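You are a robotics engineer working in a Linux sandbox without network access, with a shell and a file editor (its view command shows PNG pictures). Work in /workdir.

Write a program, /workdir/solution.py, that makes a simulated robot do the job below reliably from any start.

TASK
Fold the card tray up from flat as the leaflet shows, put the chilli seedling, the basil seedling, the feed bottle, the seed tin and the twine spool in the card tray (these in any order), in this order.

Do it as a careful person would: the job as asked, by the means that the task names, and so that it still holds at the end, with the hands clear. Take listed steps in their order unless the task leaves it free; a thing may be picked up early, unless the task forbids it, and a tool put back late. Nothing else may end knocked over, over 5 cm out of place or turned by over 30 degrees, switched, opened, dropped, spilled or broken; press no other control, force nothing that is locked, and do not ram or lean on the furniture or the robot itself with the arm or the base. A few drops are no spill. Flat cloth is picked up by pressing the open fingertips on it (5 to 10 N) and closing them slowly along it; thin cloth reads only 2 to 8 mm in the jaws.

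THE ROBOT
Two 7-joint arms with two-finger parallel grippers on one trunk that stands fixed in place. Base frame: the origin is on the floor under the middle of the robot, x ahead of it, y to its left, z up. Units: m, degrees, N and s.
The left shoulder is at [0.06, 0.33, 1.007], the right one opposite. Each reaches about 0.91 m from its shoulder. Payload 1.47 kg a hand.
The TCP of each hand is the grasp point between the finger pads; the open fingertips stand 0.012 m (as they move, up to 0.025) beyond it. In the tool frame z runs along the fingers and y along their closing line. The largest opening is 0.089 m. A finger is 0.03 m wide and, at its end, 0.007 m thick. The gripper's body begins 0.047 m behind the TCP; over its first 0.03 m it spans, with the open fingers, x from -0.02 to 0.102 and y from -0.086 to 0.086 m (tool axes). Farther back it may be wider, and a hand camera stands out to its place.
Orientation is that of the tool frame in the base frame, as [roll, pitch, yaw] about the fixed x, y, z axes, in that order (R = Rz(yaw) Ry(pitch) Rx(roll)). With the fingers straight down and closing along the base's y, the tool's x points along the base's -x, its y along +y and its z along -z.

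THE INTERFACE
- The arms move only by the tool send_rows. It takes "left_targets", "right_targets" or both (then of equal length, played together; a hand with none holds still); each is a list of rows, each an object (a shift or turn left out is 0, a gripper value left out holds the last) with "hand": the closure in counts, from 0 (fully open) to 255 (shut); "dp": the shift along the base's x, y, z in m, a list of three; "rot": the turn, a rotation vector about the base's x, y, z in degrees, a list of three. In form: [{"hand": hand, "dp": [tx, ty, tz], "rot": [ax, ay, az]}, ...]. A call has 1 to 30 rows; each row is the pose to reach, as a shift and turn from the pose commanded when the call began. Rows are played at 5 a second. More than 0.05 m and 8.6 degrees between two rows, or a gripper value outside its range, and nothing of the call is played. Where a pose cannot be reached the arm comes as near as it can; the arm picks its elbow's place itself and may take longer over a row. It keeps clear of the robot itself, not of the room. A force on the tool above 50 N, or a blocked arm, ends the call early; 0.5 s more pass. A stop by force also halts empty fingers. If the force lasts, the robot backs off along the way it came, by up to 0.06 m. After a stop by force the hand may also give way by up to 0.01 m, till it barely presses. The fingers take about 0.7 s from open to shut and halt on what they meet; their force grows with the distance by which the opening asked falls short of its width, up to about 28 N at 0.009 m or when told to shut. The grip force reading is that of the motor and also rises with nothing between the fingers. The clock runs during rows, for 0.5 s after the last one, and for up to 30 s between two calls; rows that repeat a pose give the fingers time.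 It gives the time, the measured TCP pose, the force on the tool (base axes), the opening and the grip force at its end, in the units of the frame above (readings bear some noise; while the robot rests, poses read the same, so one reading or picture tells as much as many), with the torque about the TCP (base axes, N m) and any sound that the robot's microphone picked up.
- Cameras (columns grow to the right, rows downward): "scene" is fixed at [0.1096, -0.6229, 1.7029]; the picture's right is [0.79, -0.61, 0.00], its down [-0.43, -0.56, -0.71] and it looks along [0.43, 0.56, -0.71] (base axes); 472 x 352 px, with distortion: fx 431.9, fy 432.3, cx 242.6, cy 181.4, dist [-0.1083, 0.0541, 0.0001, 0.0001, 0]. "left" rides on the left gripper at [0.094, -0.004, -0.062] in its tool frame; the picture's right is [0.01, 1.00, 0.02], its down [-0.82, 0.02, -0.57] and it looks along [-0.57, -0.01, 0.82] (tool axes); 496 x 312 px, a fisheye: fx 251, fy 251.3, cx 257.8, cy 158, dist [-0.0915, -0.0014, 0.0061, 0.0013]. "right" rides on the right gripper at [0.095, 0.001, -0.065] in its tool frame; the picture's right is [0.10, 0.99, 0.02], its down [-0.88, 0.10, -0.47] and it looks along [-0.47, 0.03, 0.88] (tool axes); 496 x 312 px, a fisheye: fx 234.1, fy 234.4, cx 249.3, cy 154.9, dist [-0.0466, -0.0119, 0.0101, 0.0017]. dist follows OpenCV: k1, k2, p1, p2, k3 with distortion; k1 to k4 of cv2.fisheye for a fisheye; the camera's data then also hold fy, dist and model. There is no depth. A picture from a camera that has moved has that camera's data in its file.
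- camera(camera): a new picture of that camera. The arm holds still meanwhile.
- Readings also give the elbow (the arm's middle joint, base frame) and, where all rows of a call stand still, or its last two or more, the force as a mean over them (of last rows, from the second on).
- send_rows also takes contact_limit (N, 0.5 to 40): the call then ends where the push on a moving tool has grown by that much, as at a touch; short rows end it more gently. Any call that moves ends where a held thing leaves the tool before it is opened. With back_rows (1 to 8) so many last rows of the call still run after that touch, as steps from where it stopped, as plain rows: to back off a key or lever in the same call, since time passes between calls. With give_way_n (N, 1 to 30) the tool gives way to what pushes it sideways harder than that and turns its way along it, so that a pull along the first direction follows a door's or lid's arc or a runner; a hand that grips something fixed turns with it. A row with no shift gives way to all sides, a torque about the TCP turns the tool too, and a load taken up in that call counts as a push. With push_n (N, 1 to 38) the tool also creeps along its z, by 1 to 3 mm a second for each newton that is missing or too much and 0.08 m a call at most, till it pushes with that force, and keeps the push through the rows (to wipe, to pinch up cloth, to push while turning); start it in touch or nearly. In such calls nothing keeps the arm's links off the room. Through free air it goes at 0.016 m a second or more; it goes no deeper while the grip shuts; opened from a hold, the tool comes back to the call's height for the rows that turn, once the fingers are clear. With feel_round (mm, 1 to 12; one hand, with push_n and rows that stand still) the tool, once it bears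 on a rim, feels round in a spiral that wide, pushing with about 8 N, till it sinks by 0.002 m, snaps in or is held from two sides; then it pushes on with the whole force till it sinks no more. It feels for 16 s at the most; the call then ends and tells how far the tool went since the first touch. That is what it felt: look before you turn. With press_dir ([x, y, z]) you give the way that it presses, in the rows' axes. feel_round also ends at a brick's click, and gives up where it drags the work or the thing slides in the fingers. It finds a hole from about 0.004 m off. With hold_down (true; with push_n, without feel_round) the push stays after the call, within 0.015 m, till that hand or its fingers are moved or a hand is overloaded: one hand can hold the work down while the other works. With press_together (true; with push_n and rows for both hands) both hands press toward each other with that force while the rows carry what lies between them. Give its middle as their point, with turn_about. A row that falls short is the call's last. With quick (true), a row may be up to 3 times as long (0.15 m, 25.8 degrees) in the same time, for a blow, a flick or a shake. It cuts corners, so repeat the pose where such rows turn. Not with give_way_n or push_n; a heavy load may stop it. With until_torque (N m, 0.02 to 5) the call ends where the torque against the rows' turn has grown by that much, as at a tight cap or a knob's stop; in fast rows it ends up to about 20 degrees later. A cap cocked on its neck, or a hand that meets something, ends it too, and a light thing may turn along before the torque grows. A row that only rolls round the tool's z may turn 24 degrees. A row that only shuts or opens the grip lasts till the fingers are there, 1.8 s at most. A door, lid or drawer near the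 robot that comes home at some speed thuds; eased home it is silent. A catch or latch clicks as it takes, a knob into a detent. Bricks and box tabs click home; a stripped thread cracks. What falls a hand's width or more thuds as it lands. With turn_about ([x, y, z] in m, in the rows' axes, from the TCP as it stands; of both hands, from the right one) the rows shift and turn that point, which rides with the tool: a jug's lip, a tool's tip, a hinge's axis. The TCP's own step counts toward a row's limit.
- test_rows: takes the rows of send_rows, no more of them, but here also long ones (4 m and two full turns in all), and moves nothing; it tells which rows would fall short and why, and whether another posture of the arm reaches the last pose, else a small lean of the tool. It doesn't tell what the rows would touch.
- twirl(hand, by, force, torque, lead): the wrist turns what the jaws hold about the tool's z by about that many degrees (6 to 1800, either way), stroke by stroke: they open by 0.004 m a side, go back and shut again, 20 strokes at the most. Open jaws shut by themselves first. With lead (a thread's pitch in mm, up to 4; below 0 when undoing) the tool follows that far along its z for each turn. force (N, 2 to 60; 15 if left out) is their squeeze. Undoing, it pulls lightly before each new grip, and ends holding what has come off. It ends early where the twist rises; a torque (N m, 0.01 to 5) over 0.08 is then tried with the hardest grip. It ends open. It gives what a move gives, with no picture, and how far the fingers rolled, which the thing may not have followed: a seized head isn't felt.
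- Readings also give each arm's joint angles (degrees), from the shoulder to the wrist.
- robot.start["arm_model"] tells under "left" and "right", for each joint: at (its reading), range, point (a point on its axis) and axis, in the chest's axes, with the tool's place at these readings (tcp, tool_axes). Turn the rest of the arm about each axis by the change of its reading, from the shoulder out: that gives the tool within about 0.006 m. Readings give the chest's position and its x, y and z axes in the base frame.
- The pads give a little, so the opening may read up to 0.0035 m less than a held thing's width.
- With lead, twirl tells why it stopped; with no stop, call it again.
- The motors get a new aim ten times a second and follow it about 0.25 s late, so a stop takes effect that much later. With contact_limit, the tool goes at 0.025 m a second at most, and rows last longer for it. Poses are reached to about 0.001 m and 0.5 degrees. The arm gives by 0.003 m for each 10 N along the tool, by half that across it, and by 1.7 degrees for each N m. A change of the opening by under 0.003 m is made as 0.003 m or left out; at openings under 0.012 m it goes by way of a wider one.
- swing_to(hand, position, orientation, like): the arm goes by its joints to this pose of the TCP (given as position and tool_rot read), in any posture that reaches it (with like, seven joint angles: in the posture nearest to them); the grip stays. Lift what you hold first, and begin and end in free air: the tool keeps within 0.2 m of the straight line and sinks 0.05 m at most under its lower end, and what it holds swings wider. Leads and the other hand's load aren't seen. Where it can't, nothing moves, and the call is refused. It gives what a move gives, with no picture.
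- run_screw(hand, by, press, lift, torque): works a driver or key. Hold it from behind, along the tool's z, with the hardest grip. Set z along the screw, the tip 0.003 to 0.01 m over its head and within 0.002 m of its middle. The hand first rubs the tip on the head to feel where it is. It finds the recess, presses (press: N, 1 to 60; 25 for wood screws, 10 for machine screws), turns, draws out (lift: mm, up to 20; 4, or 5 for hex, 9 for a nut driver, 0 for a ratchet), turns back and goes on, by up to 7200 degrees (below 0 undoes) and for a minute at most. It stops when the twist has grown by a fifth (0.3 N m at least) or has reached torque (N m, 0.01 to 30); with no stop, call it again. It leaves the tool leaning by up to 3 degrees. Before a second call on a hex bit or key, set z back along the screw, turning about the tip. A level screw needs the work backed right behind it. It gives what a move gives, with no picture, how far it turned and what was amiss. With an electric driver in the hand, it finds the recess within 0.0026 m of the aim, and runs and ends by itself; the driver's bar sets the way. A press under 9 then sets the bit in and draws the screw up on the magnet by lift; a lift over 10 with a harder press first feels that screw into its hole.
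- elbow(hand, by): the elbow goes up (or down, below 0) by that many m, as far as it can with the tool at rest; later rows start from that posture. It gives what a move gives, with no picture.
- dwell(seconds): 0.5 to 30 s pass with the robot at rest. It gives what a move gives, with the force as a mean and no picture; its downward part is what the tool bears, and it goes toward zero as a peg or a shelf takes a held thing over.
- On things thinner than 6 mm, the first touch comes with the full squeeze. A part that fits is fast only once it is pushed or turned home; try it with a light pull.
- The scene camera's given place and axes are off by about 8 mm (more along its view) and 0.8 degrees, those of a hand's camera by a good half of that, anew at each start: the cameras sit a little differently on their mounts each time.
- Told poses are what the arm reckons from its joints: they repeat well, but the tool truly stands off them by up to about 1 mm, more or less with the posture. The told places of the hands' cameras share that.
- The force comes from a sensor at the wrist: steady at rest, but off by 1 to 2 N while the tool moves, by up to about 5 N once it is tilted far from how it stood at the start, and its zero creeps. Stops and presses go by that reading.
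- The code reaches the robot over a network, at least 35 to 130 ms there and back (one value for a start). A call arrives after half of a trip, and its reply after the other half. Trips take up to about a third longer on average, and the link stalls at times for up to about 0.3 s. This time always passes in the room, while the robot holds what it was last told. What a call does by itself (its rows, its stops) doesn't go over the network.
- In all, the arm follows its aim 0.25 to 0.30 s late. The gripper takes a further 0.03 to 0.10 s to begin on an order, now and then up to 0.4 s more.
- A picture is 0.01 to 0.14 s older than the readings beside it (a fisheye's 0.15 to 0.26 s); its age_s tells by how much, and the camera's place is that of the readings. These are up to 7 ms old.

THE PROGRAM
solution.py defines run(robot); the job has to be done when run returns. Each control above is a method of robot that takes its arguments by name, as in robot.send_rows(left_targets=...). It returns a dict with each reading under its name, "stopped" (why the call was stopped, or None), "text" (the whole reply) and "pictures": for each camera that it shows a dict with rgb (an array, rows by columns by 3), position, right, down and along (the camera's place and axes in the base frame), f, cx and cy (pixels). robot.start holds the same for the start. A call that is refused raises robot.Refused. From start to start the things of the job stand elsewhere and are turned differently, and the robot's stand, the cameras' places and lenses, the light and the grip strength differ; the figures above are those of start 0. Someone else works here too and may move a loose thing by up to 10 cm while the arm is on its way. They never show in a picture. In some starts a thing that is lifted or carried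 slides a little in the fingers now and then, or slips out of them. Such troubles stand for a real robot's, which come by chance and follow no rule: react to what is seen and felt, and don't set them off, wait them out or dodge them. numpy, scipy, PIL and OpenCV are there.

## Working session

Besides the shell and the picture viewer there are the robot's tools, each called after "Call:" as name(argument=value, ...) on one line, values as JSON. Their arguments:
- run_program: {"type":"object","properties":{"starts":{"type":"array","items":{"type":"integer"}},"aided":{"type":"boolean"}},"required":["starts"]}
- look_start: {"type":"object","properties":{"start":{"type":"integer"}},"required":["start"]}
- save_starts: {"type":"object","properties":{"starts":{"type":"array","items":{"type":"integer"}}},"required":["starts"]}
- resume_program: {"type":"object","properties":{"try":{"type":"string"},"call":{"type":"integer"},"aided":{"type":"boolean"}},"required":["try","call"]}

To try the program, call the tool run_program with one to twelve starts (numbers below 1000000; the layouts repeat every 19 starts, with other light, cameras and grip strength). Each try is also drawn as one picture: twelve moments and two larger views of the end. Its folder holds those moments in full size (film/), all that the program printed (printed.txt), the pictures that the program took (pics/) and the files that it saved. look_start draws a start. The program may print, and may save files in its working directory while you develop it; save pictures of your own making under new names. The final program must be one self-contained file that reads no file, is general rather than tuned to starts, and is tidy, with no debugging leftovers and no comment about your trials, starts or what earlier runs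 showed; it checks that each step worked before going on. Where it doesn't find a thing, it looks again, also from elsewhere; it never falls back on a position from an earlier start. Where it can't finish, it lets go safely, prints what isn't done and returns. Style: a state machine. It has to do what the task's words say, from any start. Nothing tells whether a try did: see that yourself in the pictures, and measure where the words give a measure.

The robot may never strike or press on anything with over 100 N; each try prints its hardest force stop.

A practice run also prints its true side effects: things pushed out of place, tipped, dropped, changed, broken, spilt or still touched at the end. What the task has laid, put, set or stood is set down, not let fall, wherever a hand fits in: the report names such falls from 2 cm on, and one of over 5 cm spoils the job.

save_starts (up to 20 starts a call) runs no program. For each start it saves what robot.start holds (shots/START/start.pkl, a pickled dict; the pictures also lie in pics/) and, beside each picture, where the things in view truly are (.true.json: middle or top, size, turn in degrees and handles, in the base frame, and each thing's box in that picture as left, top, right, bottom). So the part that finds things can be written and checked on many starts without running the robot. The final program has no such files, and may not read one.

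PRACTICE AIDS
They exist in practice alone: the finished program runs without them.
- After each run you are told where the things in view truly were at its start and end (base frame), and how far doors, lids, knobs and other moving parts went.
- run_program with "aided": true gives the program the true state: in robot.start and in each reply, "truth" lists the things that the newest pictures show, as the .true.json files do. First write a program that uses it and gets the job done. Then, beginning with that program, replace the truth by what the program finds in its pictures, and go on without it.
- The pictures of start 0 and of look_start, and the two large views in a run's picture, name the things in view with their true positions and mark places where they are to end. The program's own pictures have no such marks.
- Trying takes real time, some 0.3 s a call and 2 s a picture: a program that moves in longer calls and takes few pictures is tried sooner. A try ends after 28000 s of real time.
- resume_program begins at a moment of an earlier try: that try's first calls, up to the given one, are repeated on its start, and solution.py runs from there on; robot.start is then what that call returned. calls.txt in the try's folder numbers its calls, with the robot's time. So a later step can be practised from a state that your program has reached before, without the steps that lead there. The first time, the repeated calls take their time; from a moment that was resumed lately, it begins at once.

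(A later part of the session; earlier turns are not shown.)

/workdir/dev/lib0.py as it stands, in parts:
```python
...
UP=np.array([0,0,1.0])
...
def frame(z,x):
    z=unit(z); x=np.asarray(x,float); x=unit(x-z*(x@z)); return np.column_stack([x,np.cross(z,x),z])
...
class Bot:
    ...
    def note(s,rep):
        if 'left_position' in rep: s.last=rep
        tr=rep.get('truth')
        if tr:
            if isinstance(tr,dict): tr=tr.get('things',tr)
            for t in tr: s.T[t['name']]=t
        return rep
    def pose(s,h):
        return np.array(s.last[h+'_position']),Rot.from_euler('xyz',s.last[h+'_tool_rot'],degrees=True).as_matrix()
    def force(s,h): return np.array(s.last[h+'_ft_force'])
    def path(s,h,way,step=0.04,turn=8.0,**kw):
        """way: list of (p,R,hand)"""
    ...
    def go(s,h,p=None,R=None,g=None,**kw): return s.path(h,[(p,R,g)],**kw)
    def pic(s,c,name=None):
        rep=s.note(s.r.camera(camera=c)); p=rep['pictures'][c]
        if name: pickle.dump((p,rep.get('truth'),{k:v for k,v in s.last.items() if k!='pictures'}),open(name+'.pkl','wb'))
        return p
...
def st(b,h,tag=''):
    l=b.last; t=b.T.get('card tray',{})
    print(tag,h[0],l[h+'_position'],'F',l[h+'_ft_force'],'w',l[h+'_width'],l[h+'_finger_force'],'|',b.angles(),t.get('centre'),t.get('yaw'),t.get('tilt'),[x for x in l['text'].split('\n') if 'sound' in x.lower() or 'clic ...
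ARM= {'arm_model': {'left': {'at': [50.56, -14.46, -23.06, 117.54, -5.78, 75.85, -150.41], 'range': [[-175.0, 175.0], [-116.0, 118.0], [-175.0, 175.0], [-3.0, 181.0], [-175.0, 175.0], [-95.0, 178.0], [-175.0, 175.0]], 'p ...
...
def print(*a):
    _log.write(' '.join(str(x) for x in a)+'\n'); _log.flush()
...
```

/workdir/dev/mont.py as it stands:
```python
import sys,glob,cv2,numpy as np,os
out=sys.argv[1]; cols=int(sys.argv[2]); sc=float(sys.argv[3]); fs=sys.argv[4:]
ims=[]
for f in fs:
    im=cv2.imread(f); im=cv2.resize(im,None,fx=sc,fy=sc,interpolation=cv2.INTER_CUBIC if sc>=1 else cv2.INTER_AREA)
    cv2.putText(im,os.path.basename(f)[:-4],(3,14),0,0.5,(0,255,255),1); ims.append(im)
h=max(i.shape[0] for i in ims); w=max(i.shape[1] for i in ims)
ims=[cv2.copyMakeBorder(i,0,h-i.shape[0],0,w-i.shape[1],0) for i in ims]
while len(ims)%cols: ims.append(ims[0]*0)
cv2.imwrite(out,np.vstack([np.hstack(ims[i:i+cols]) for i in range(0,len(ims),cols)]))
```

Call:
resume_program(try="003_start8", call=12, aided=true)

```text
start 8: the program ran to its end; ended at 88 s after 63 calls; force stops 0; side effects: order tray is still touched; picture: runs/005_start8/film.png
truly, at the start (base frame, m): card tray middle [0.506, 0.206, 0.735], turned -90.0 degrees; chilli seedling middle [0.479, -0.139, 0.779], turned 141.0 degrees; card tray inside top [0.51, 0.206, 0.737], turned -90.0 degrees; basil seedling middle [0.512, -0.209, 0.779], turned 135.0 degrees; feed bottle middle [0.617, -0.101, 0.781], turned -22.0 degrees; seed tin middle [0.547, -0.115, 0.762], turned 144.0 degrees; twine spool middle [0.586, -0.198, 0.765], turned -144.0 degrees; card tray front wall middle [0.405, 0.205, 0.735], turned to 0.0 degrees (shut 90.0, open 0.0); parts board middle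 [0.548, -0.161, 0.738], turned -81.0 degrees; card tray left front ear middle [0.405, 0.34, 0.735], turned to 0.0 degrees (shut 90.0, open 0.0); card tray right front ear middle [0.407, 0.071, 0.735], turned to 0.0 degrees (shut 90.0, open 0.0); card tray right inner wall middle [0.507, 0.011, 0.735], turned to 0.0 degrees (shut 90.0, open 0.0); card tray left outer wall middle [0.505, 0.34, 0.735], turned to 0.0 degrees (shut 90.0, open 0.0); card tray right outer wall middle [0.507, 0.073, 0.735], turned to 0.0 degrees (shut 90.0, open 0.0); card tray right wall top middle [0.507, 0.041, 0.735], turned to 0.0 degrees (shut 90.0, open 0.0); card tray left wall top middle [0.505, 0.371, 0.735], turned to 0.0 degrees (shut 90.0, open 0.0)
truly, at the end (base frame, m): card tray middle [0.515, 0.214, 0.735], turned -93.0 degrees; chilli seedling middle [0.479, -0.139, 0.779], turned 141.0 degrees; card tray inside top [0.52, 0.214, 0.737], turned -93.0 degrees; basil seedling middle [0.512, -0.209, 0.779], turned 135.0 degrees; feed bottle middle [0.617, -0.101, 0.781], turned -22.0 degrees; seed tin middle [0.547, -0.115, 0.762], turned 144.0 degrees; twine spool middle [0.586, -0.198, 0.765], turned -144.0 degrees; card tray right outer wall middle [0.509, 0.081, 0.735], turned to 0.0 degrees (shut 90.0, open 0.0); card tray right wall top middle [0.508, 0.049, 0.735], turned to -0.0 degrees (shut 90.0, open 0.0); card tray right front ear middle [0.41, 0.084, 0.736], turned to 0.0 degrees (shut 90.0, open 0.0); card tray front wall middle [0.414, 0.219, 0.736], turned to 1.3 degrees (shut 90.0, open 0.0); card tray right back ear middle [0.608, 0.075, 0.735], turned to 0.0 degrees (shut 90.0, open 0.0); card tray right inner wall middle [0.506, 0.019, 0.735], turned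 to -0.0 degrees (shut 90.0, open 0.0); card tray back wall middle [0.616, 0.21, 0.735], turned to 0.0 degrees (shut 90.0, open 0.0); card tray left front ear middle [0.422, 0.353, 0.736], turned to 0.0 degrees (shut 90.0, open 0.0); card tray left outer wall middle [0.521, 0.348, 0.735], turned to -0.0 degrees (shut 90.0, open 0.0)
truly, parts that move: card tray front wall turns from 90 (shut) to 0 (open) degrees: 0 at the start, 0 to 2.3 on the way, 1.3 at the end; card tray left front ear turns from 90 (shut) to 0 (open) degrees: 0 at the start, 0 to 0 on the way, 0 at the end; card tray right front ear turns from 90 (shut) to 0 (open) degrees: 0 at the start, 0 to 0 on the way, 0 at the end; card tray right inner wall turns from 90 (shut) to 0 (open) degrees: 0 at the start, 0 to 0 on the way, -0 at the end; card tray left outer wall turns from 90 (shut) to 0 (open) degrees: 0 at the start, 0 to 0 on the way, -0 at the end; card tray right outer wall turns from 90 (shut) to 0 (open) degrees: 0 at the start, 0 to 0 on the way, 0 at the end; card tray right wall top turns from 90 (shut) to 0 (open) degrees: 0 at the start, 0 to 0 on the way, -0 at the end; card tray left wall top turns from 90 (shut) to 0 (open) degrees: 0 at the start, 0 to 0 on the way, 0 at the end
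```

```bash
cd /workdir; cat $(dev/L)/log.txt
```

```text
== pad
  stopped left stopped in row 8 (left hand): the force on the tool changed by as much as w
touch l [0.4139, 0.2719, 0.7485] F [0.0, 0.1, 0.2] w 0.0888 0.3 |  [0.508, 0.212, 0.735] -90.0 0 
[0.3699 0.2719 0.7346] 0.3785
dn l [0.4184, 0.272, 0.7483] F [0.0, -0.8, 1.8] w 0.0888 0.4 |  [0.508, 0.212, 0.735] -90.0 0 
[-0.0041  0.272   0.0008] l [0.4184, 0.272, 0.7482] F [-1.3, 0.3, 3.1] w 0.0888 0.0 |  [0.508, 0.212, 0.735] -90.0 0 
[-0.0033  0.2717  0.0007] l [0.4192, 0.2717, 0.748] F [-1.9, 0.1, 3.3] w 0.0888 1.1 |  [0.508, 0.212, 0.735] -90.0 0 
[-0.0024  0.2718  0.0006] l [0.4201, 0.2718, 0.7479] F [-2.0, 0.2, 3.5] w 0.0888 0.4 |  [0.508, 0.212, 0.735] -90.0 0 
[-0.0015  0.2717  0.0009] l [0.421, 0.2717, 0.7482] F [-2.2, 0.4, 3.4] w 0.0888 0.6 |  [0.508, 0.212, 0.735] -90.0 0 
[-0.      0.2718  0.0007] l [0.4225, 0.2719, 0.748] F [-2.0, 0.6, 3.1] w 0.0888 0.0 |  [0.508, 0.212, 0.735] -90.0 0 
[0.0015 0.2719 0.0008] l [0.424, 0.2719, 0.7481] F [-1.6, 0.4, 3.1] w 0.0888 0.1 |  [0.509, 0.212, 0.735] -90.0 0 
[0.0015 0.2719 0.0008] l [0.4241, 0.2719, 0.748] F [-3.6, 0.9, 4.3] w 0.0888 0.8 |  [0.509, 0.212, 0.735] -90.0 0 
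[0.0015 0.272  0.0008] l [0.4241, 0.272, 0.748] F [-3.9, 0.8, 4.4] w 0.0888 0.4 |  [0.509, 0.212, 0.735] -90.0 0 
[0.0029 0.2723 0.0008] l [0.4254, 0.2723, 0.7481] F [-3.4, -0.1, 2.3] w 0.0888 0.4 |  [0.509, 0.213, 0.735] -90.0 0 
[0.0031 0.2724 0.0008] l [0.4257, 0.2724, 0.748] F [-4.5, 0.7, 3.0] w 0.0888 0.3 |  [0.51, 0.213, 0.735] -90.0 0 
2 l [0.4266, 0.2729, 0.7481] F [-3.4, 1.0, 0.8] w 0.0888 0.5 |  [0.51, 0.213, 0.735] -90.0 0 
4 l [0.4267, 0.2723, 0.7505] F [-2.6, 0.9, -0.6] w 0.0888 0.7 | fw=2 [0.511, 0.213, 0.735] -90.0 0 
6 l [0.4296, 0.2722, 0.7537] F [0.1, 0.0, 0.0] w 0.0888 0.1 | fw=1 [0.511, 0.213, 0.735] -91.0 0 
10 l [0.4294, 0.2718, 0.7577] F [0.2, 0.1, 0.0] w 0.0888 0.0 | fw=1 [0.511, 0.213, 0.735] -91.0 0 
15 l [0.4304, 0.2716, 0.7623] F [0.2, 0.2, -0.2] w 0.0888 0.1 | fw=1 [0.511, 0.213, 0.735] -91.0 0 
back l [0.4108, 0.2721, 0.7623] F [0.1, -0.4, -0.1] w 0.0888 0.0 | fw=1 [0.511, 0.213, 0.735] -91.0 0 
== outer
  stopped left stopped in row 8 (left hand): the force on the tool changed by as much as w
touch l [0.3662, 0.273, 0.7586] F [0.3, -0.1, 0.2] w 0.0 21.4 | fw=1 [0.511, 0.213, 0.735] -91.0 0 
[0.3733 0.273  0.7336] 0.3815
dn l [0.3711, 0.2733, 0.7584] F [-0.8, -0.3, 2.5] w 0.0 21.4 | fw=1 [0.511, 0.213, 0.735] -91.0 0 
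[-0.0033  0.2733 -0.0003] l [0.3712, 0.2733, 0.7584] F [-2.0, 0.0, 3.7] w 0.0 21.2 | fw=1 [0.511, 0.213, 0.735] -91.0 0 
[-0.002   0.273  -0.0005] l [0.3725, 0.273, 0.7582] F [-2.2, 0.1, 4.0] w 0.0 21.6 | fw=1 [0.511, 0.213, 0.735] -91.0 0 
[-0.0013  0.2729 -0.0005] l [0.3732, 0.2729, 0.7582] F [-2.6, 0.3, 4.5] w 0.0 21.6 | fw=1 [0.511, 0.213, 0.735] -91.0 0 
[-0.0005  0.2729 -0.0003] l [0.374, 0.2729, 0.7584] F [-2.9, 0.0, 4.4] w 0.0 21.5 | fw=1 [0.511, 0.213, 0.735] -91.0 0 
[ 0.0003  0.2729 -0.0003] l [0.3748, 0.2729, 0.7584] F [-2.9, 0.7, 4.9] w 0.0 21.1 | fw=1 [0.511, 0.213, 0.735] -91.0 0 
[ 0.0019  0.2732 -0.0002] l [0.3764, 0.2732, 0.7585] F [-2.1, 0.3, 3.9] w 0.0 21.5 | fw=1 [0.511, 0.213, 0.735] -91.0 0 
[ 0.0022  0.2731 -0.0002] l [0.3767, 0.2731, 0.7585] F [-3.7, 0.7, 5.1] w 0.0 20.8 | fw=1 [0.511, 0.213, 0.735] -91.0 0 
[ 0.0023  0.2731 -0.0002] l [0.3768, 0.2731, 0.7585] F [-4.3, 0.7, 5.1] w 0.0 21.2 | fw=1 [0.511, 0.213, 0.735] -91.0 0 
[ 0.0022  0.2731 -0.0002] l [0.3768, 0.2731, 0.7585] F [-6.0, 0.7, 6.0] w 0.0 21.5 | fw=1 [0.511, 0.213, 0.735] -91.0 0 
[ 0.0024  0.2732 -0.0002] l [0.377, 0.2732, 0.7585] F [-7.8, 0.9, 7.2] w 0.0 21.6 | fw=1 [0.511, 0.213, 0.735] -91.0 0 
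2 l [0.3784, 0.2736, 0.7585] F [-3.6, 1.8, 0.3] w 0.0 21.4 | fw=1 [0.512, 0.213, 0.735] -91.0 0 
4 l [0.3788, 0.2739, 0.7599] F [-2.7, 1.2, -1.0] w 0.0 21.2 | fw=2 [0.512, 0.213, 0.735] -91.0 0 
6 l [0.3818, 0.273, 0.7638] F [-0.1, -0.2, -0.1] w 0.0 22.0 |  [0.513, 0.213, 0.735] -91.0 0 
10 l [0.3825, 0.2735, 0.7678] F [-0.1, 0.1, -0.2] w 0.0 21.7 |  [0.513, 0.213, 0.735] -91.0 0 
15 l [0.3829, 0.2731, 0.7724] F [0.1, -0.1, -0.1] w 0.0 21.2 |  [0.513, 0.213, 0.735] -91.0 0 
back l [0.3638, 0.2732, 0.7727] F [-0.3, 0.1, -0.5] w 0.0 21.6 |  [0.513, 0.213, 0.735] -91.0 0 
== narrow
  stopped left stopped in row 8 (left hand): the force on the tool changed by as much as w
touch l [0.3614, 0.2732, 0.7586] F [-0.3, 0.2, 0.2] w 0.0 21.5 |  [0.513, 0.214, 0.735] -91.0 0 
[0.3764 0.2732 0.7336] 0.3835
dn l [0.3642, 0.2726, 0.7584] F [-1.9, 0.6, 3.5] w 0.0 21.6 |  [0.513, 0.214, 0.735] -91.0 0 
[-0.0023  0.2731 -0.0002] l [0.3662, 0.2731, 0.7585] F [-1.7, -0.6, 3.1] w 0.0 20.9 |  [0.513, 0.214, 0.735] -91.0 0 
[-0.0019  0.2732 -0.0001] l [0.3666, 0.2731, 0.7586] F [-2.0, 0.3, 3.3] w 0.0 22.1 |  [0.513, 0.214, 0.735] -91.0 0 
[-0.0007  0.2731 -0.0004] l [0.3678, 0.273, 0.7583] F [-1.6, 0.4, 2.7] w 0.0 21.2 |  [0.513, 0.214, 0.735] -91.0 0 
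[ 0.0009  0.2727 -0.0002] l [0.3694, 0.2726, 0.7585] F [-1.3, 0.3, 2.3] w 0.0 21.7 |  [0.513, 0.214, 0.735] -91.0 0 
[ 0.002   0.273  -0.0004] l [0.3705, 0.273, 0.7583] F [-1.4, -0.6, 2.5] w 0.0 21.3 |  [0.513, 0.214, 0.735] -91.0 0 
[ 0.0025  0.273  -0.0004] l [0.371, 0.2729, 0.7583] F [-2.5, 0.5, 4.0] w 0.0 21.5 |  [0.513, 0.214, 0.735] -91.0 0 
[ 0.0025  0.273  -0.0004] l [0.371, 0.2729, 0.7583] F [-3.2, 0.6, 4.3] w 0.0 21.3 |  [0.513, 0.214, 0.735] -91.0 0 
[ 0.0025  0.2729 -0.0002] l [0.3711, 0.2728, 0.7586] F [-4.5, 0.6, 5.2] w 0.0 21.9 |  [0.513, 0.214, 0.735] -91.0 0 
[ 0.0027  0.273  -0.0002] l [0.3713, 0.273, 0.7586] F [-6.3, -0.9, 6.0] w 0.0 20.8 |  [0.513, 0.214, 0.735] -91.0 0 
[ 0.0028  0.273  -0.0001] l [0.3715, 0.273, 0.7587] F [-7.9, 0.9, 7.4] w 0.0 21.1 |  [0.513, 0.214, 0.735] -91.0 0 
2 l [0.3728, 0.274, 0.7585] F [-3.4, 1.0, 0.9] w 0.0 20.9 |  [0.514, 0.214, 0.735] -92.0 0 
4 l [0.3733, 0.2737, 0.7601] F [-2.8, 1.5, -0.9] w 0.0 21.2 | fw=2 [0.514, 0.214, 0.735] -92.0 0 
6 l [0.3739, 0.2737, 0.7618] F [-2.8, 0.7, -0.5] w 0.0 21.5 | fw=2 [0.515, 0.214, 0.735] -92.0 0 
10 l [0.3769, 0.2729, 0.7676] F [-0.2, 0.2, -0.2] w 0.0 21.3 | fw=1 [0.515, 0.214, 0.735] -93.0 0 
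15 l [0.3781, 0.2723, 0.7727] F [0.2, 0.2, 0.1] w 0.0 21.6 | fw=1 [0.515, 0.214, 0.735] -93.0 0 
back l [0.3573, 0.2733, 0.772] F [0.0, 0.1, 0.3] w 0.0 21.3 | fw=1 [0.515, 0.214, 0.735] -93.0 0 
```

```bash
cd /workdir; cat > dev/e2.py <<'E'
def run(robot):
    b=Bot(robot)
    z0=0.7337
    RL=frame(-UP,Y)
    c=np.array(b.T['card tray']['centre']); L,W,_=b.T['card tray']['size']
    b.go('left',c+[-0.14,0.0,0.1],g=255)
    b.go('right',b.cmd['right'][0]+0.02*UP)
    RR=frame([0,0.4,-0.9],-Y)
    b.go('right',c+[0.05,-0.01,0.04],RR)
    b.go('right',c+[0.05,-0.01,0.0],contact_limit=3,step=0.003)
    b.go('right',b.cmd['right'][0]-0.007*UP,step=0.002); st(b,'right','hold')
    def trial(name,R,g,t,sink=0.0003):
        edge=c[0]-W/2-0.057
        tip=lambda R:R@np.array(t)
        p=np.array([edge-0.004,c[1]+0.0,z0+0.012])
        b.go('left',p-tip(R)+[0,0,0.05],R,g=g)
        b.go('left',p-tip(R),R)
        rep=b.go('left',p-tip(R)-[0,0,0.03],contact_limit=2,step=0.002); st(b,'left','touch'); print(b.pose('left')[0]+tip(b.pose('left')[1]),edge)
        b.go('left',b.cmd['left'][0]+[0.006,0,-sink]); st(b,'left','dn')
        rel=lambda:(b.pose('left')[0]+tip(b.pose('left')[1])-[edge,c[1],z0]).round(4)
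        for i in range(10):
            b.path('left',[(b.cmd['left'][0]+[0.001,0,0.0],None,None)]); st(b,'left',rel())
            if b.force('left')[0]<-9: break
        p0=b.cmd['left'][0]
        for a in (2,4,6,8,10,15,20,25,30,40,50,60,70,80,90):
            r=0.055-0.0001*a
            b.go('left',p0+[0.055-r*math.cos(math.radians(a)),0,r*math.sin(math.radians(a))],step=0.003); st(b,'left',(a,rel()))
        b.pic('left')
        for i in range(10):
            b.go('left',b.cmd['left'][0]-0.004*X,step=0.003); st(b,'left',a)
        b.note(robot.dwell(seconds=20)); st(b,'left','dwell')
    trial('outer',RL,255,[0,0.005,0.025])
E
sed -i "s/print(tag,h\[0\],l\[h+'_position'\],'F',l\[h+'_ft_force'\],'w',l\[h+'_width'\],l\[h+'_finger_force'\]/print(tag,h[0],'F',l[h+'_ft_force'],'w',l[h+'_width']/" dev/lib0.py
cat dev/lib0.py dev/e2.py > solution.py
```

```text
(no output)
```

Call:
resume_program(try="003_start8", call=11, aided=true)

```text
start 8: the program ran to its end; ended at 91 s after 46 calls; force stops 0; side effects: order tray is still touched; picture: runs/006_start8/film.png
truly, at the start (base frame, m): card tray middle [0.506, 0.206, 0.735], turned -90.0 degrees; chilli seedling middle [0.479, -0.139, 0.779], turned 141.0 degrees; card tray inside top [0.51, 0.206, 0.737], turned -90.0 degrees; basil seedling middle [0.512, -0.209, 0.779], turned 135.0 degrees; feed bottle middle [0.617, -0.101, 0.781], turned -22.0 degrees; seed tin middle [0.547, -0.115, 0.762], turned 144.0 degrees; twine spool middle [0.586, -0.198, 0.765], turned -144.0 degrees; card tray front wall middle [0.405, 0.205, 0.735], turned to 0.0 degrees (shut 90.0, open 0.0); parts board middle [0.548, -0.161, 0.738], turned -81.0 degrees; card tray left front ear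 middle [0.405, 0.34, 0.735], turned to 0.0 degrees (shut 90.0, open 0.0); card tray right front ear middle [0.407, 0.071, 0.735], turned to 0.0 degrees (shut 90.0, open 0.0); card tray right inner wall middle [0.507, 0.011, 0.735], turned to 0.0 degrees (shut 90.0, open 0.0); card tray left outer wall middle [0.505, 0.34, 0.735], turned to 0.0 degrees (shut 90.0, open 0.0); card tray right outer wall middle [0.507, 0.073, 0.735], turned to 0.0 degrees (shut 90.0, open 0.0); card tray right wall top middle [0.507, 0.041, 0.735], turned to 0.0 degrees (shut 90.0, open 0.0); card tray left wall top middle [0.505, 0.371, 0.735], turned to 0.0 degrees (shut 90.0, open 0.0)
truly, at the end (base frame, m): card tray middle [0.518, 0.208, 0.735], turned -90.0 degrees; chilli seedling middle [0.479, -0.139, 0.779], turned 141.0 degrees; card tray inside top [0.523, 0.208, 0.737], turned -90.0 degrees; basil seedling middle [0.512, -0.209, 0.779], turned 135.0 degrees; feed bottle middle [0.617, -0.101, 0.781], turned -22.0 degrees; seed tin middle [0.547, -0.115, 0.762], turned 144.0 degrees; twine spool middle [0.586, -0.198, 0.765], turned -144.0 degrees; card tray back wall middle [0.619, 0.208, 0.735], turned to 0.0 degrees (shut 90.0, open 0.0); card tray front wall middle [0.417, 0.207, 0.735], turned to 0.0 degrees (shut 90.0, open 0.0); card tray right outer wall middle [0.519, 0.074, 0.735], turned to -0.0 degrees (shut 90.0, open 0.0); card tray right back ear middle [0.618, 0.074, 0.735], turned to -0.0 degrees (shut 90.0, open 0.0); card tray left outer wall middle [0.517, 0.341, 0.735], turned to 0.0 degrees (shut 90.0, open 0.0); card tray right front ear middle [0.419, 0.073, 0.735], turned to 0.0 degrees (shut 90.0, open 0.0); card tray left front ear middle [0.418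, 0.342, 0.735], turned to 0.0 degrees (shut 90.0, open 0.0); card tray left back ear middle [0.617, 0.343, 0.735], turned to 0.0 degrees (shut 90.0, open 0.0); card tray right wall top middle [0.519, 0.043, 0.735], turned to -0.0 degrees (shut 90.0, open 0.0)
truly, parts that move: card tray front wall turns from 90 (shut) to 0 (open) degrees: 0 at the start, 0 to 0 on the way, 0 at the end; card tray left front ear turns from 90 (shut) to 0 (open) degrees: 0 at the start, 0 to 0 on the way, 0 at the end; card tray right front ear turns from 90 (shut) to 0 (open) degrees: 0 at the start, 0 to 0 on the way, 0 at the end; card tray right inner wall turns from 90 (shut) to 0 (open) degrees: 0 at the start, 0 to 0 on the way, -0 at the end; card tray left outer wall turns from 90 (shut) to 0 (open) degrees: 0 at the start, 0 to 0 on the way, 0 at the end; card tray right outer wall turns from 90 (shut) to 0 (open) degrees: 0 at the start, 0 to 0 on the way, -0 at the end; card tray right wall top turns from 90 (shut) to 0 (open) degrees: 0 at the start, 0 to 0 on the way, -0 at the end; card tray left wall top turns from 90 (shut) to 0 (open) degrees: 0 at the start, 0 to 0 on the way, 0 at the end
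```

```bash
cd /workdir; cat $(dev/L)/log.txt
```

```text
  stopped right stopped in row 6 (right hand): the force on the tool changed by as much as 
hold r F [-1.4, -1.8, 8.4] w 0.0 |  [0.507, 0.208, 0.735] -90.0 0 
  stopped left stopped in row 8 (left hand): the force on the tool changed by as much as w
touch l F [0.0, 0.6, 1.2] w 0.0 |  [0.507, 0.208, 0.735] -90.0 0 
[0.3721 0.2068 0.7336] 0.3765
dn l F [-2.2, -0.2, 2.7] w 0.0 |  [0.508, 0.208, 0.735] -90.0 0 
[0.0029 0.0002 0.    ] l F [-0.7, -0.1, 0.0] w 0.0 |  [0.509, 0.208, 0.735] -90.0 0 
[ 0.0033 -0.     -0.0004] l F [-2.0, 0.4, 2.7] w 0.0 |  [0.51, 0.208, 0.735] -90.0 0 
[ 0.0048  0.     -0.0004] l F [-0.6, -0.2, 0.1] w 0.0 |  [0.511, 0.208, 0.735] -90.0 0 
[ 0.0056 -0.0002 -0.0002] l F [-0.6, 0.0, 0.1] w 0.0 |  [0.512, 0.208, 0.735] -90.0 0 
[ 0.0061 -0.0003 -0.0004] l F [-2.2, 0.3, 3.1] w 0.0 |  [0.512, 0.208, 0.735] -90.0 0 
[ 0.008   0.0001 -0.0004] l F [-1.8, -0.5, 2.4] w 0.0 |  [0.514, 0.208, 0.735] -90.0 0 
[ 0.0089  0.     -0.0001] l F [-1.1, 0.1, 0.1] w 0.0 |  [0.515, 0.208, 0.735] -90.0 0 
[ 0.0099 -0.0003 -0.0006] l F [-2.2, 0.2, 2.7] w 0.0 |  [0.516, 0.208, 0.735] -90.0 0 
[ 0.0107 -0.0005 -0.0003] l F [-0.6, 0.2, 0.3] w 0.0 |  [0.517, 0.208, 0.735] -90.0 0 
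[ 0.0115 -0.0004 -0.0001] l F [-0.8, -0.2, 0.2] w 0.0 |  [0.518, 0.208, 0.735] -90.0 0 
(2, array([ 0.0117, -0.0005,  0.0007])) l F [0.0, 0.0, 0.0] w 0.0 |  [0.518, 0.208, 0.735] -90.0 0 
(4, array([ 0.0125, -0.0004,  0.0031])) l F [-0.2, -0.1, -0.1] w 0.0 |  [0.518, 0.208, 0.735] -90.0 0 
(6, array([0.0128, 0.0008, 0.0048])) l F [0.1, 0.3, -0.2] w 0.0 |  [0.518, 0.208, 0.735] -90.0 0 
(8, array([0.0135, 0.0006, 0.0073])) l F [-0.1, 0.0, -0.2] w 0.0 |  [0.518, 0.208, 0.735] -90.0 0 
(10, array([0.0136, 0.0004, 0.0081])) l F [-0.2, -0.1, -0.1] w 0.0 |  [0.518, 0.208, 0.735] -90.0 0 
(15, array([0.0159, 0.0002, 0.0131])) l F [-0.3, -0.2, -0.1] w 0.0 |  [0.518, 0.208, 0.735] -90.0 0 
(20, array([0.0171, 0.    , 0.0179])) l F [-0.1, 0.3, -0.3] w 0.0 |  [0.518, 0.208, 0.735] -90.0 0 
(25, array([ 0.0191, -0.0001,  0.0213])) l F [-0.3, 0.0, 0.0] w 0.0 |  [0.518, 0.208, 0.735] -90.0 0 
(30, array([ 0.0213, -0.0003,  0.0259])) l F [0.2, -0.1, -0.4] w 0.0 |  [0.518, 0.208, 0.735] -90.0 0 
(40, array([ 0.0277, -0.0002,  0.0321])) l F [0.0, 0.3, 0.0] w 0.0 |  [0.518, 0.208, 0.735] -90.0 0 
(50, array([0.0349, 0.0005, 0.0379])) l F [-0.1, 0.1, 0.3] w 0.0 |  [0.518, 0.208, 0.735] -90.0 0 
(60, array([0.0421, 0.0002, 0.0418])) l F [-0.3, -0.1, -0.4] w 0.0 |  [0.518, 0.208, 0.735] -90.0 0 
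(70, array([0.051 , 0.0001, 0.0445])) l F [0.1, 0.4, -0.3] w 0.0 |  [0.518, 0.208, 0.735] -90.0 0 
(80, array([ 0.0588, -0.0002,  0.0457])) l F [-0.2, 0.2, 0.0] w 0.0 |  [0.518, 0.208, 0.735] -90.0 0 
(90, array([0.0667, 0.    , 0.0446])) l F [0.1, -0.1, 0.0] w 0.0 |  [0.518, 0.208, 0.735] -90.0 0 
90 l F [-0.1, 0.0, -0.1] w 0.0 |  [0.518, 0.208, 0.735] -90.0 0 
90 l F [0.1, 0.0, -0.1] w 0.0 |  [0.518, 0.208, 0.735] -90.0 0 
90 l F [0.0, 0.1, -0.1] w 0.0 |  [0.518, 0.208, 0.735] -90.0 0 
90 l F [0.2, 0.0, -0.1] w 0.0 |  [0.518, 0.208, 0.735] -90.0 0 
90 l F [0.0, 0.1, -0.2] w 0.0 |  [0.518, 0.208, 0.735] -90.0 0 
90 l F [0.2, 0.0, -0.1] w 0.0 |  [0.518, 0.208, 0.735] -90.0 0 
90 l F [0.1, 0.0, 0.0] w 0.0 |  [0.518, 0.208, 0.735] -90.0 0 
90 l F [0.2, 0.0, 0.3] w 0.0 |  [0.518, 0.208, 0.735] -90.0 0 
90 l F [0.1, -0.2, 0.0] w 0.0 |  [0.518, 0.208, 0.735] -90.0 0 
90 l F [0.0, 0.2, -0.2] w 0.0 |  [0.518, 0.208, 0.735] -90.0 0 
dwell l F [0.1, 0.2, -0.2] w 0.0 |  [0.518, 0.208, 0.735] -90.0 0 
```

```bash
cd /workdir; ls $(dev/L)/film; python3 dev/mont.py v/m.png 3 1.2 $(ls $(dev/L)/film/*.png | sed -n '4p;8p') $(ls $(dev/L)/pics/*.png | tail -1)
```

```text
00_0s.png
01_5s.png
02_19s.png
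03_24s.png
04_30s.png
05_35s.png
06_45s.png
07_51s.png
08_57s.png
09_63s.png
10_90s.png
11_91s.png
```

View /workdir/v/m.png

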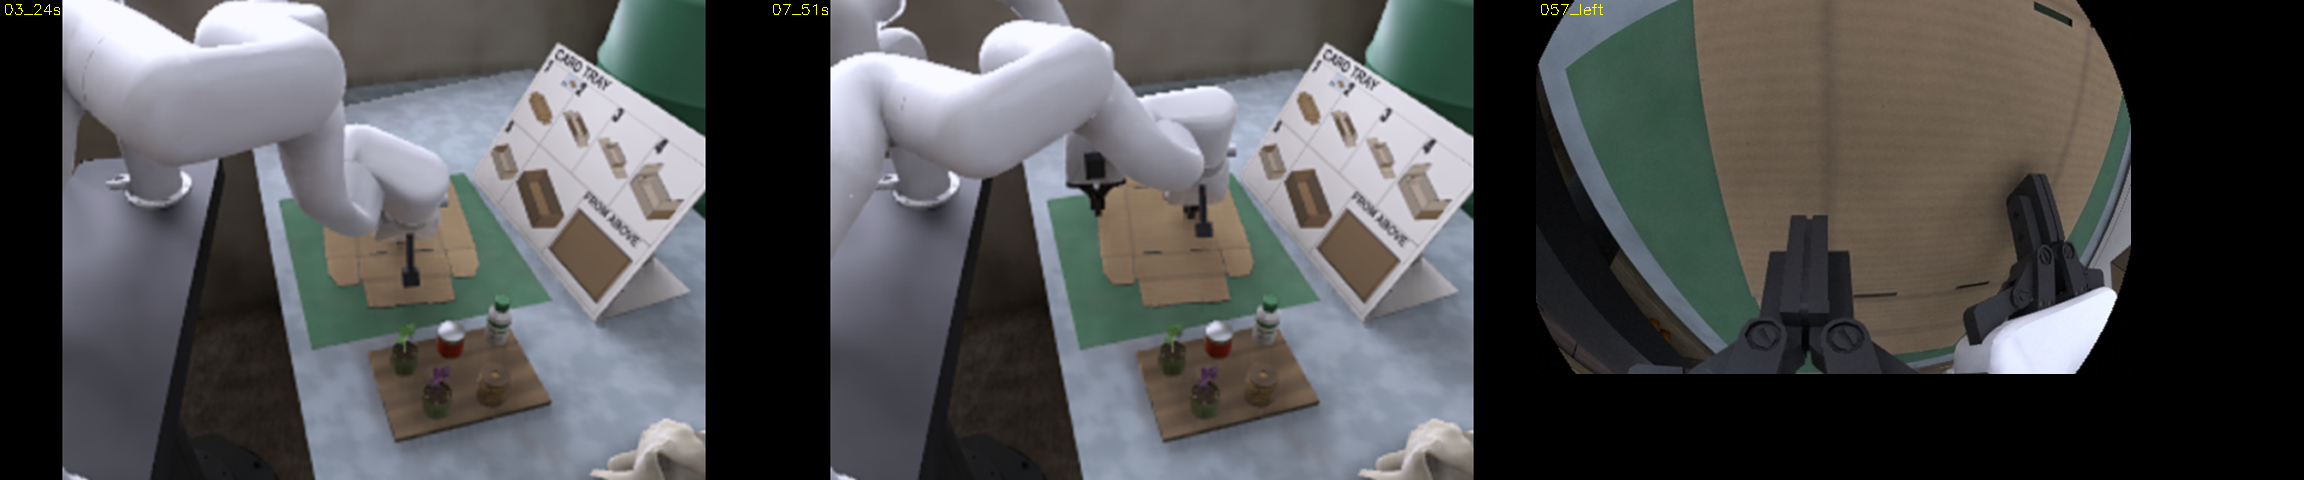

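```bash
cd /workdir; python3 - <<'E'
s=open('dev/e2.py').read()
s=s.replace("b.go('right',b.cmd['right'][0]-0.007*UP,step=0.002); st(b,'right','hold')","b.path('right',[(None,None,None)]*8,push_n=25,hold_down=True,press_dir=[0,0,-1]); st(b,'right','hold')")
s=s.replace("        p0=b.cmd['left'][0]\n","        p0=b.cmd['left'][0]; st(b,'right','hold')\n")
s=s.replace("(a,rel())","f'{a} {rel()}'")
open('dev/e2.py','w').write(s)
E
cat dev/lib0.py dev/e2.py > solution.py
```

```text
(no output)
```

Call:
resume_program(try="003_start8", call=11, aided=true)

```text
start 8: the program ran to its end; ended at 90 s after 44 calls; force stops 0; side effects: order tray is still touched; picture: runs/007_start8/film.png
truly, at the start (base frame, m): card tray middle [0.506, 0.206, 0.735], turned -90.0 degrees; chilli seedling middle [0.479, -0.139, 0.779], turned 141.0 degrees; card tray inside top [0.51, 0.206, 0.737], turned -90.0 degrees; basil seedling middle [0.512, -0.209, 0.779], turned 135.0 degrees; feed bottle middle [0.617, -0.101, 0.781], turned -22.0 degrees; seed tin middle [0.547, -0.115, 0.762], turned 144.0 degrees; twine spool middle [0.586, -0.198, 0.765], turned -144.0 degrees; card tray front wall middle [0.405, 0.205, 0.735], turned to 0.0 degrees (shut 90.0, open 0.0); parts board middle [0.548, -0.161, 0.738], turned -81.0 degrees; card tray left front ear middle [0.405, 0.34, 0.735], turned to 0.0 degrees (shut 90.0, open 0.0); card tray right front ear middle [0.407, 0.071, 0.735], turned to 0.0 degrees (shut 90.0, open 0.0); card tray right inner wall middle [0.507, 0.011, 0.735], turned to 0.0 degrees (shut 90.0, open 0.0); card tray left outer wall middle [0.505, 0.34, 0.735], turned to 0.0 degrees (shut 90.0, open 0.0); card tray right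 outer wall middle [0.507, 0.073, 0.735], turned to 0.0 degrees (shut 90.0, open 0.0); card tray right wall top middle [0.507, 0.041, 0.735], turned to 0.0 degrees (shut 90.0, open 0.0); card tray left wall top middle [0.505, 0.371, 0.735], turned to 0.0 degrees (shut 90.0, open 0.0)
truly, at the end (base frame, m): card tray middle [0.512, 0.211, 0.735], turned -90.0 degrees; chilli seedling middle [0.479, -0.139, 0.779], turned 141.0 degrees; card tray inside top [0.517, 0.211, 0.737], turned -90.0 degrees; basil seedling middle [0.512, -0.209, 0.779], turned 135.0 degrees; feed bottle middle [0.617, -0.101, 0.781], turned -22.0 degrees; seed tin middle [0.547, -0.115, 0.762], turned 144.0 degrees; twine spool middle [0.586, -0.198, 0.765], turned -144.0 degrees; card tray back wall middle [0.613, 0.212, 0.735], turned to 0.0 degrees (shut 90.0, open 0.0); card tray front wall middle [0.412, 0.211, 0.735], turned to 0.0 degrees (shut 90.0, open 0.0); card tray right outer wall middle [0.513, 0.078, 0.735], turned to 0.0 degrees (shut 90.0, open 0.0); card tray right back ear middle [0.613, 0.077, 0.735], turned to 0.0 degrees (shut 90.0, open 0.0); card tray right front ear middle [0.414, 0.076, 0.735], turned to 0.0 degrees (shut 90.0, open 0.0); card tray left front ear middle [0.412, 0.345, 0.735], turned to 0.0 degrees (shut 90.0, open 0.0); card tray left outer wall middle [0.512, 0.345, 0.735], turned to 0.0 degrees (shut 90.0, open 0.0); card tray left back ear middle [0.611, 0.346, 0.735], turned to 0.0 degrees (shut 90.0, open 0.0); card tray right wall top middle [0.513, 0.047, 0.735], turned to -0.0 degrees (shut 90.0, open 0.0)
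truly, parts that move: card tray front wall turns from 90 (shut) to 0 (open) degrees: 0 at the start, 0 to 6 on the way, 0 at the end; card tray left front ear turns from 90 (shut) to 0 (open) degrees: 0 at the start, 0 to 0 on the way, 0 at the end; card tray right front ear turns from 90 (shut) to 0 (open) degrees: 0 at the start, 0 to 0 on the way, 0 at the end; card tray right inner wall turns from 90 (shut) to 0 (open) degrees: 0 at the start, 0 to 0 on the way, -0 at the end; card tray left outer wall turns from 90 (shut) to 0 (open) degrees: 0 at the start, 0 to 0 on the way, 0 at the end; card tray right outer wall turns from 90 (shut) to 0 (open) degrees: 0 at the start, 0 to 0 on the way, 0 at the end; card tray right wall top turns from 90 (shut) to 0 (open) degrees: 0 at the start, 0 to 0 on the way, -0 at the end; card tray left wall top turns from 90 (shut) to 0 (open) degrees: 0 at the start, 0 to 0 on the way, 0 at the end
```

```bash
cd /workdir; cat $(dev/L)/log.txt
```

```text
  stopped right stopped in row 6 (right hand): the force on the tool changed by as much as 
hold r F [-6.5, -6.9, 25.4] w 0.0 |  [0.509, 0.21, 0.735] -90.0 0 
  stopped left stopped in row 9 (left hand): the force on the tool changed by as much as w
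touch l F [0.2, 0.1, 0.1] w 0.0 |  [0.509, 0.21, 0.735] -90.0 0 
[0.3721 0.2068 0.7335] 0.3765
dn l F [-1.1, -0.5, 1.7] w 0.0 |  [0.509, 0.21, 0.735] -90.0 0 
[ 0.0014  0.0001 -0.0002] l F [-1.6, 0.4, 3.1] w 0.0 |  [0.509, 0.21, 0.735] -90.0 0 
[ 0.0027 -0.0002 -0.0004] l F [-1.6, 0.1, 2.9] w 0.0 |  [0.509, 0.21, 0.735] -90.0 0 
[ 0.0031 -0.0002 -0.0004] l F [-3.9, -1.0, 3.6] w 0.0 |  [0.509, 0.21, 0.735] -90.0 0 
[ 0.003   0.     -0.0004] l F [-5.9, 1.0, 5.3] w 0.0 |  [0.509, 0.21, 0.735] -90.0 0 
[ 0.0042  0.0001 -0.0002] l F [-6.3, -0.3, 5.8] w 0.0 |  [0.51, 0.21, 0.735] -90.0 0 
[ 0.0043  0.0001 -0.0002] l F [-6.0, -0.3, 5.5] w 0.0 |  [0.51, 0.21, 0.735] -90.0 0 
[ 0.0043  0.     -0.0002] l F [-7.8, 1.1, 6.3] w 0.0 |  [0.51, 0.21, 0.735] -90.0 0 
[ 0.0046  0.0002 -0.0004] l F [-9.2, -0.6, 7.1] w 0.0 |  [0.51, 0.21, 0.735] -90.0 0 
hold r F [-3.6, -4.4, 23.7] w 0.0 |  [0.51, 0.21, 0.735] -90.0 0 
2 [ 0.0048  0.0003 -0.0004] l F [-7.4, 0.9, 2.3] w 0.0 |  [0.511, 0.21, 0.735] -89.0 0 
4 [0.0052 0.0002 0.0005] l F [-6.2, 0.4, -0.6] w 0.0 | fw=1 [0.511, 0.21, 0.735] -90.0 0 
6 [0.0057 0.0006 0.0029] l F [-5.8, 0.0, -1.6] w 0.0 | fw=3 [0.511, 0.211, 0.735] -90.0 0 
8 [0.0059 0.0008 0.004 ] l F [-6.0, -0.1, -1.4] w 0.0 | fw=5 [0.511, 0.211, 0.735] -90.0 0 
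10 [0.0068 0.0011 0.0054] l F [-6.3, 0.4, -1.8] w 0.0 | fw=6 [0.512, 0.211, 0.735] -90.0 0 
15 [ 0.0128 -0.0004  0.0132] l F [0.3, 0.0, -0.3] w 0.0 |  [0.512, 0.211, 0.735] -90.0 0 
20 [ 0.0154 -0.0004  0.0174] l F [-0.1, 0.1, -0.1] w 0.0 |  [0.512, 0.211, 0.735] -90.0 0 
25 [0.0167 0.0003 0.0217] l F [-0.2, 0.1, 0.0] w 0.0 |  [0.512, 0.211, 0.735] -90.0 0 
30 [0.0196 0.0002 0.025 ] l F [-0.3, -0.1, -0.1] w 0.0 |  [0.512, 0.211, 0.735] -90.0 0 
40 [ 0.0259 -0.0004  0.0321] l F [-0.1, -0.1, -0.1] w 0.0 |  [0.512, 0.211, 0.735] -90.0 0 
50 [ 0.0327 -0.0003  0.0377] l F [0.1, 0.0, -0.1] w 0.0 |  [0.512, 0.211, 0.735] -90.0 0 
60 [ 0.0398 -0.0004  0.0416] l F [0.0, 0.2, -0.3] w 0.0 |  [0.512, 0.211, 0.735] -90.0 0 
70 [0.0481 0.0003 0.044 ] l F [0.1, -0.2, -0.1] w 0.0 |  [0.512, 0.211, 0.735] -90.0 0 
80 [0.056  0.0001 0.0454] l F [-0.1, 0.1, 0.1] w 0.0 |  [0.512, 0.211, 0.735] -90.0 0 
90 [0.0643 0.0005 0.0455] l F [0.0, -0.1, 0.0] w 0.0 |  [0.512, 0.211, 0.735] -90.0 0 
90 l F [0.0, 0.1, 0.0] w 0.0 |  [0.512, 0.211, 0.735] -90.0 0 
90 l F [0.0, 0.2, 0.0] w 0.0 |  [0.512, 0.211, 0.735] -90.0 0 
90 l F [-0.1, 0.0, 0.1] w 0.0 |  [0.512, 0.211, 0.735] -90.0 0 
90 l F [-0.1, 0.3, 0.1] w 0.0 |  [0.512, 0.211, 0.735] -90.0 0 
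90 l F [0.4, 0.1, -0.2] w 0.0 |  [0.512, 0.211, 0.735] -90.0 0 
90 l F [0.1, 0.2, 0.0] w 0.0 |  [0.512, 0.211, 0.735] -90.0 0 
90 l F [0.1, 0.2, 0.2] w 0.0 |  [0.512, 0.211, 0.735] -90.0 0 
90 l F [0.3, 0.0, -0.4] w 0.0 |  [0.512, 0.211, 0.735] -90.0 0 
90 l F [0.0, 0.2, -0.3] w 0.0 |  [0.512, 0.211, 0.735] -90.0 0 
90 l F [0.2, 0.0, 0.0] w 0.0 |  [0.512, 0.211, 0.735] -90.0 0 
dwell l F [0.1, -0.1, -0.1] w 0.0 |  [0.512, 0.211, 0.735] -90.0 0 
```

```bash
cd /workdir; cat > dev/e2.py <<'E'
def run(robot):
    b=Bot(robot)
    z0=0.7337
    RL=frame(-UP,Y)
    c=np.array(b.T['card tray']['centre']); L,W,_=b.T['card tray']['size']
    b.go('left',c+[-0.14,0.0,0.1],g=255)
    b.go('right',b.cmd['right'][0]+0.02*UP)
    RR=frame([0,0.4,-0.9],-Y)
    b.go('right',c+[0.05,-0.0,0.04],RR)
    b.go('right',c+[0.05,-0.0,0.0],contact_limit=3,step=0.003)
    b.path('right',[(None,None,None)]*8,push_n=32,hold_down=True,press_dir=[0,0,-1]); st(b,'right','hold')
    def trial(name,R,g,t,sink=0.0003):
        c=np.array(b.T['card tray']['centre'])
        edge=c[0]-W/2-0.057
        tip=lambda R:R@np.array(t)
        p=np.array([edge-0.004,c[1]+0.0,z0+0.012])
        b.go('left',p-tip(R)+[0,0,0.05],R,g=g)
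        b.go('left',p-tip(R),R)
        rep=b.go('left',p-tip(R)-[0,0,0.03],contact_limit=2,step=0.002); st(b,'left','touch'); print(b.pose('left')[0]+tip(b.pose('left')[1]),edge)
        b.go('left',b.cmd['left'][0]+[0.006,0,-sink]); st(b,'left','dn')
        rel=lambda:(b.pose('left')[0]+tip(b.pose('left')[1])-[edge,c[1],z0]).round(4)
        for i in range(10):
            b.path('left',[(b.cmd['left'][0]+[0.002,0,0.0005],None,None)]); st(b,'left',rel())
            if b.force('left')[0]<-15: break
        p0=b.cmd['left'][0]; st(b,'right','hold')
        for a in (2,4,6,8,10,12,15,20,25,30,35,40,50,60,70,80,90):
            r=0.048
            b.go('left',p0+[0.048-r*math.cos(math.radians(a)),0,r*math.sin(math.radians(a))],step=0.003); st(b,'left',f'{a} {rel()}')
            if abs(b.force('left')[0])<0.5: return
        b.pic('left')
        for i in range(8):
            b.go('left',b.cmd['left'][0]-0.007*X,step=0.003); st(b,'left',a)
        b.note(robot.dwell(seconds=20)); st(b,'left','dwell')
    trial('outer',RL,255,[0,0.005,0.025])
E
cat dev/lib0.py dev/e2.py > solution.py
```

```text
(no output)
```

Call:
resume_program(try="003_start8", call=11, aided=true)

```text
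start 8: the program ran to its end; ended at 93 s after 46 calls; force stops 0; side effects: order tray is still touched; picture: runs/008_start8/film.png
truly, at the start (base frame, m): card tray middle [0.506, 0.206, 0.735], turned -90.0 degrees; chilli seedling middle [0.479, -0.139, 0.779], turned 141.0 degrees; card tray inside top [0.51, 0.206, 0.737], turned -90.0 degrees; basil seedling middle [0.512, -0.209, 0.779], turned 135.0 degrees; feed bottle middle [0.617, -0.101, 0.781], turned -22.0 degrees; seed tin middle [0.547, -0.115, 0.762], turned 144.0 degrees; twine spool middle [0.586, -0.198, 0.765], turned -144.0 degrees; card tray front wall middle [0.405, 0.205, 0.735], turned to 0.0 degrees (shut 90.0, open 0.0); parts board middle [0.548, -0.161, 0.738], turned -81.0 degrees; card tray left front ear middle [0.405, 0.34, 0.735], turned to 0.0 degrees (shut 90.0, open 0.0); card tray right front ear middle [0.407, 0.071, 0.735], turned to 0.0 degrees (shut 90.0, open 0.0); card tray right inner wall middle [0.507, 0.011, 0.735], turned to 0.0 degrees (shut 90.0, open 0.0); card tray left outer wall middle [0.505, 0.34, 0.735], turned to 0.0 degrees (shut 90.0, open 0.0); card tray right outer wall middle [0.507, 0.073, 0.735], turned to 0.0 degrees (shut 90.0, open 0.0); card tray right wall top middle [0.507, 0.041, 0.735], turned to 0.0 degrees (shut 90.0, open 0.0); card tray left wall top middle [0.505, 0.371, 0.735], turned to 0.0 degrees (shut 90.0, open 0.0)
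truly, at the end (base frame, m): card tray middle [0.521, 0.212, 0.735], turned -90.0 degrees; chilli seedling middle [0.479, -0.139, 0.779], turned 141.0 degrees; card tray inside top [0.525, 0.212, 0.737], turned -90.0 degrees; basil seedling middle [0.512, -0.209, 0.779], turned 135.0 degrees; feed bottle middle [0.617, -0.101, 0.781], turned -22.0 degrees; seed tin middle [0.547, -0.115, 0.762], turned 144.0 degrees; twine spool middle [0.586, -0.198, 0.765], turned -144.0 degrees; card tray back wall middle [0.622, 0.213, 0.735], turned to 0.0 degrees (shut 90.0, open 0.0); card tray front wall middle [0.428, 0.212, 0.755], turned to 45.6 degrees (shut 90.0, open 0.0); card tray right outer wall middle [0.522, 0.079, 0.735], turned to 0.0 degrees (shut 90.0, open 0.0); card tray right back ear middle [0.621, 0.079, 0.735], turned to 0.1 degrees (shut 90.0, open 0.0); card tray left outer wall middle [0.52, 0.346, 0.735], turned to 0.1 degrees (shut 90.0, open 0.0); card tray left back ear middle [0.619, 0.348, 0.735], turned to 0.1 degrees (shut 90.0, open 0.0); card tray right front ear middle [0.43, 0.077, 0.754], turned to 0.0 degrees (shut 90.0, open 0.0); card tray left front ear middle [0.428, 0.346, 0.754], turned to 0.0 degrees (shut 90.0, open 0.0); card tray right wall top middle [0.522, 0.048, 0.735], turned to -0.0 degrees (shut 90.0, open 0.0)
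truly, parts that move: card tray front wall turns from 90 (shut) to 0 (open) degrees: 0 at the start, 0 to 91.9 on the way, 45.6 at the end; card tray left front ear turns from 90 (shut) to 0 (open) degrees: 0 at the start, 0 to 0 on the way, 0 at the end; card tray right front ear turns from 90 (shut) to 0 (open) degrees: 0 at the start, 0 to 0 on the way, 0 at the end; card tray right inner wall turns from 90 (shut) to 0 (open) degrees: 0 at the start, 0 to 0 on the way, -0 at the end; card tray left outer wall turns from 90 (shut) to 0 (open) degrees: 0 at the start, 0 to 0.1 on the way, 0.1 at the end; card tray right outer wall turns from 90 (shut) to 0 (open) degrees: 0 at the start, 0 to 0 on the way, 0 at the end; card tray right wall top turns from 90 (shut) to 0 (open) degrees: 0 at the start, 0 to 0 on the way, -0 at the end; card tray left wall top turns from 90 (shut) to 0 (open) degrees: 0 at the start, 0 to 0 on the way, 0 at the end
```

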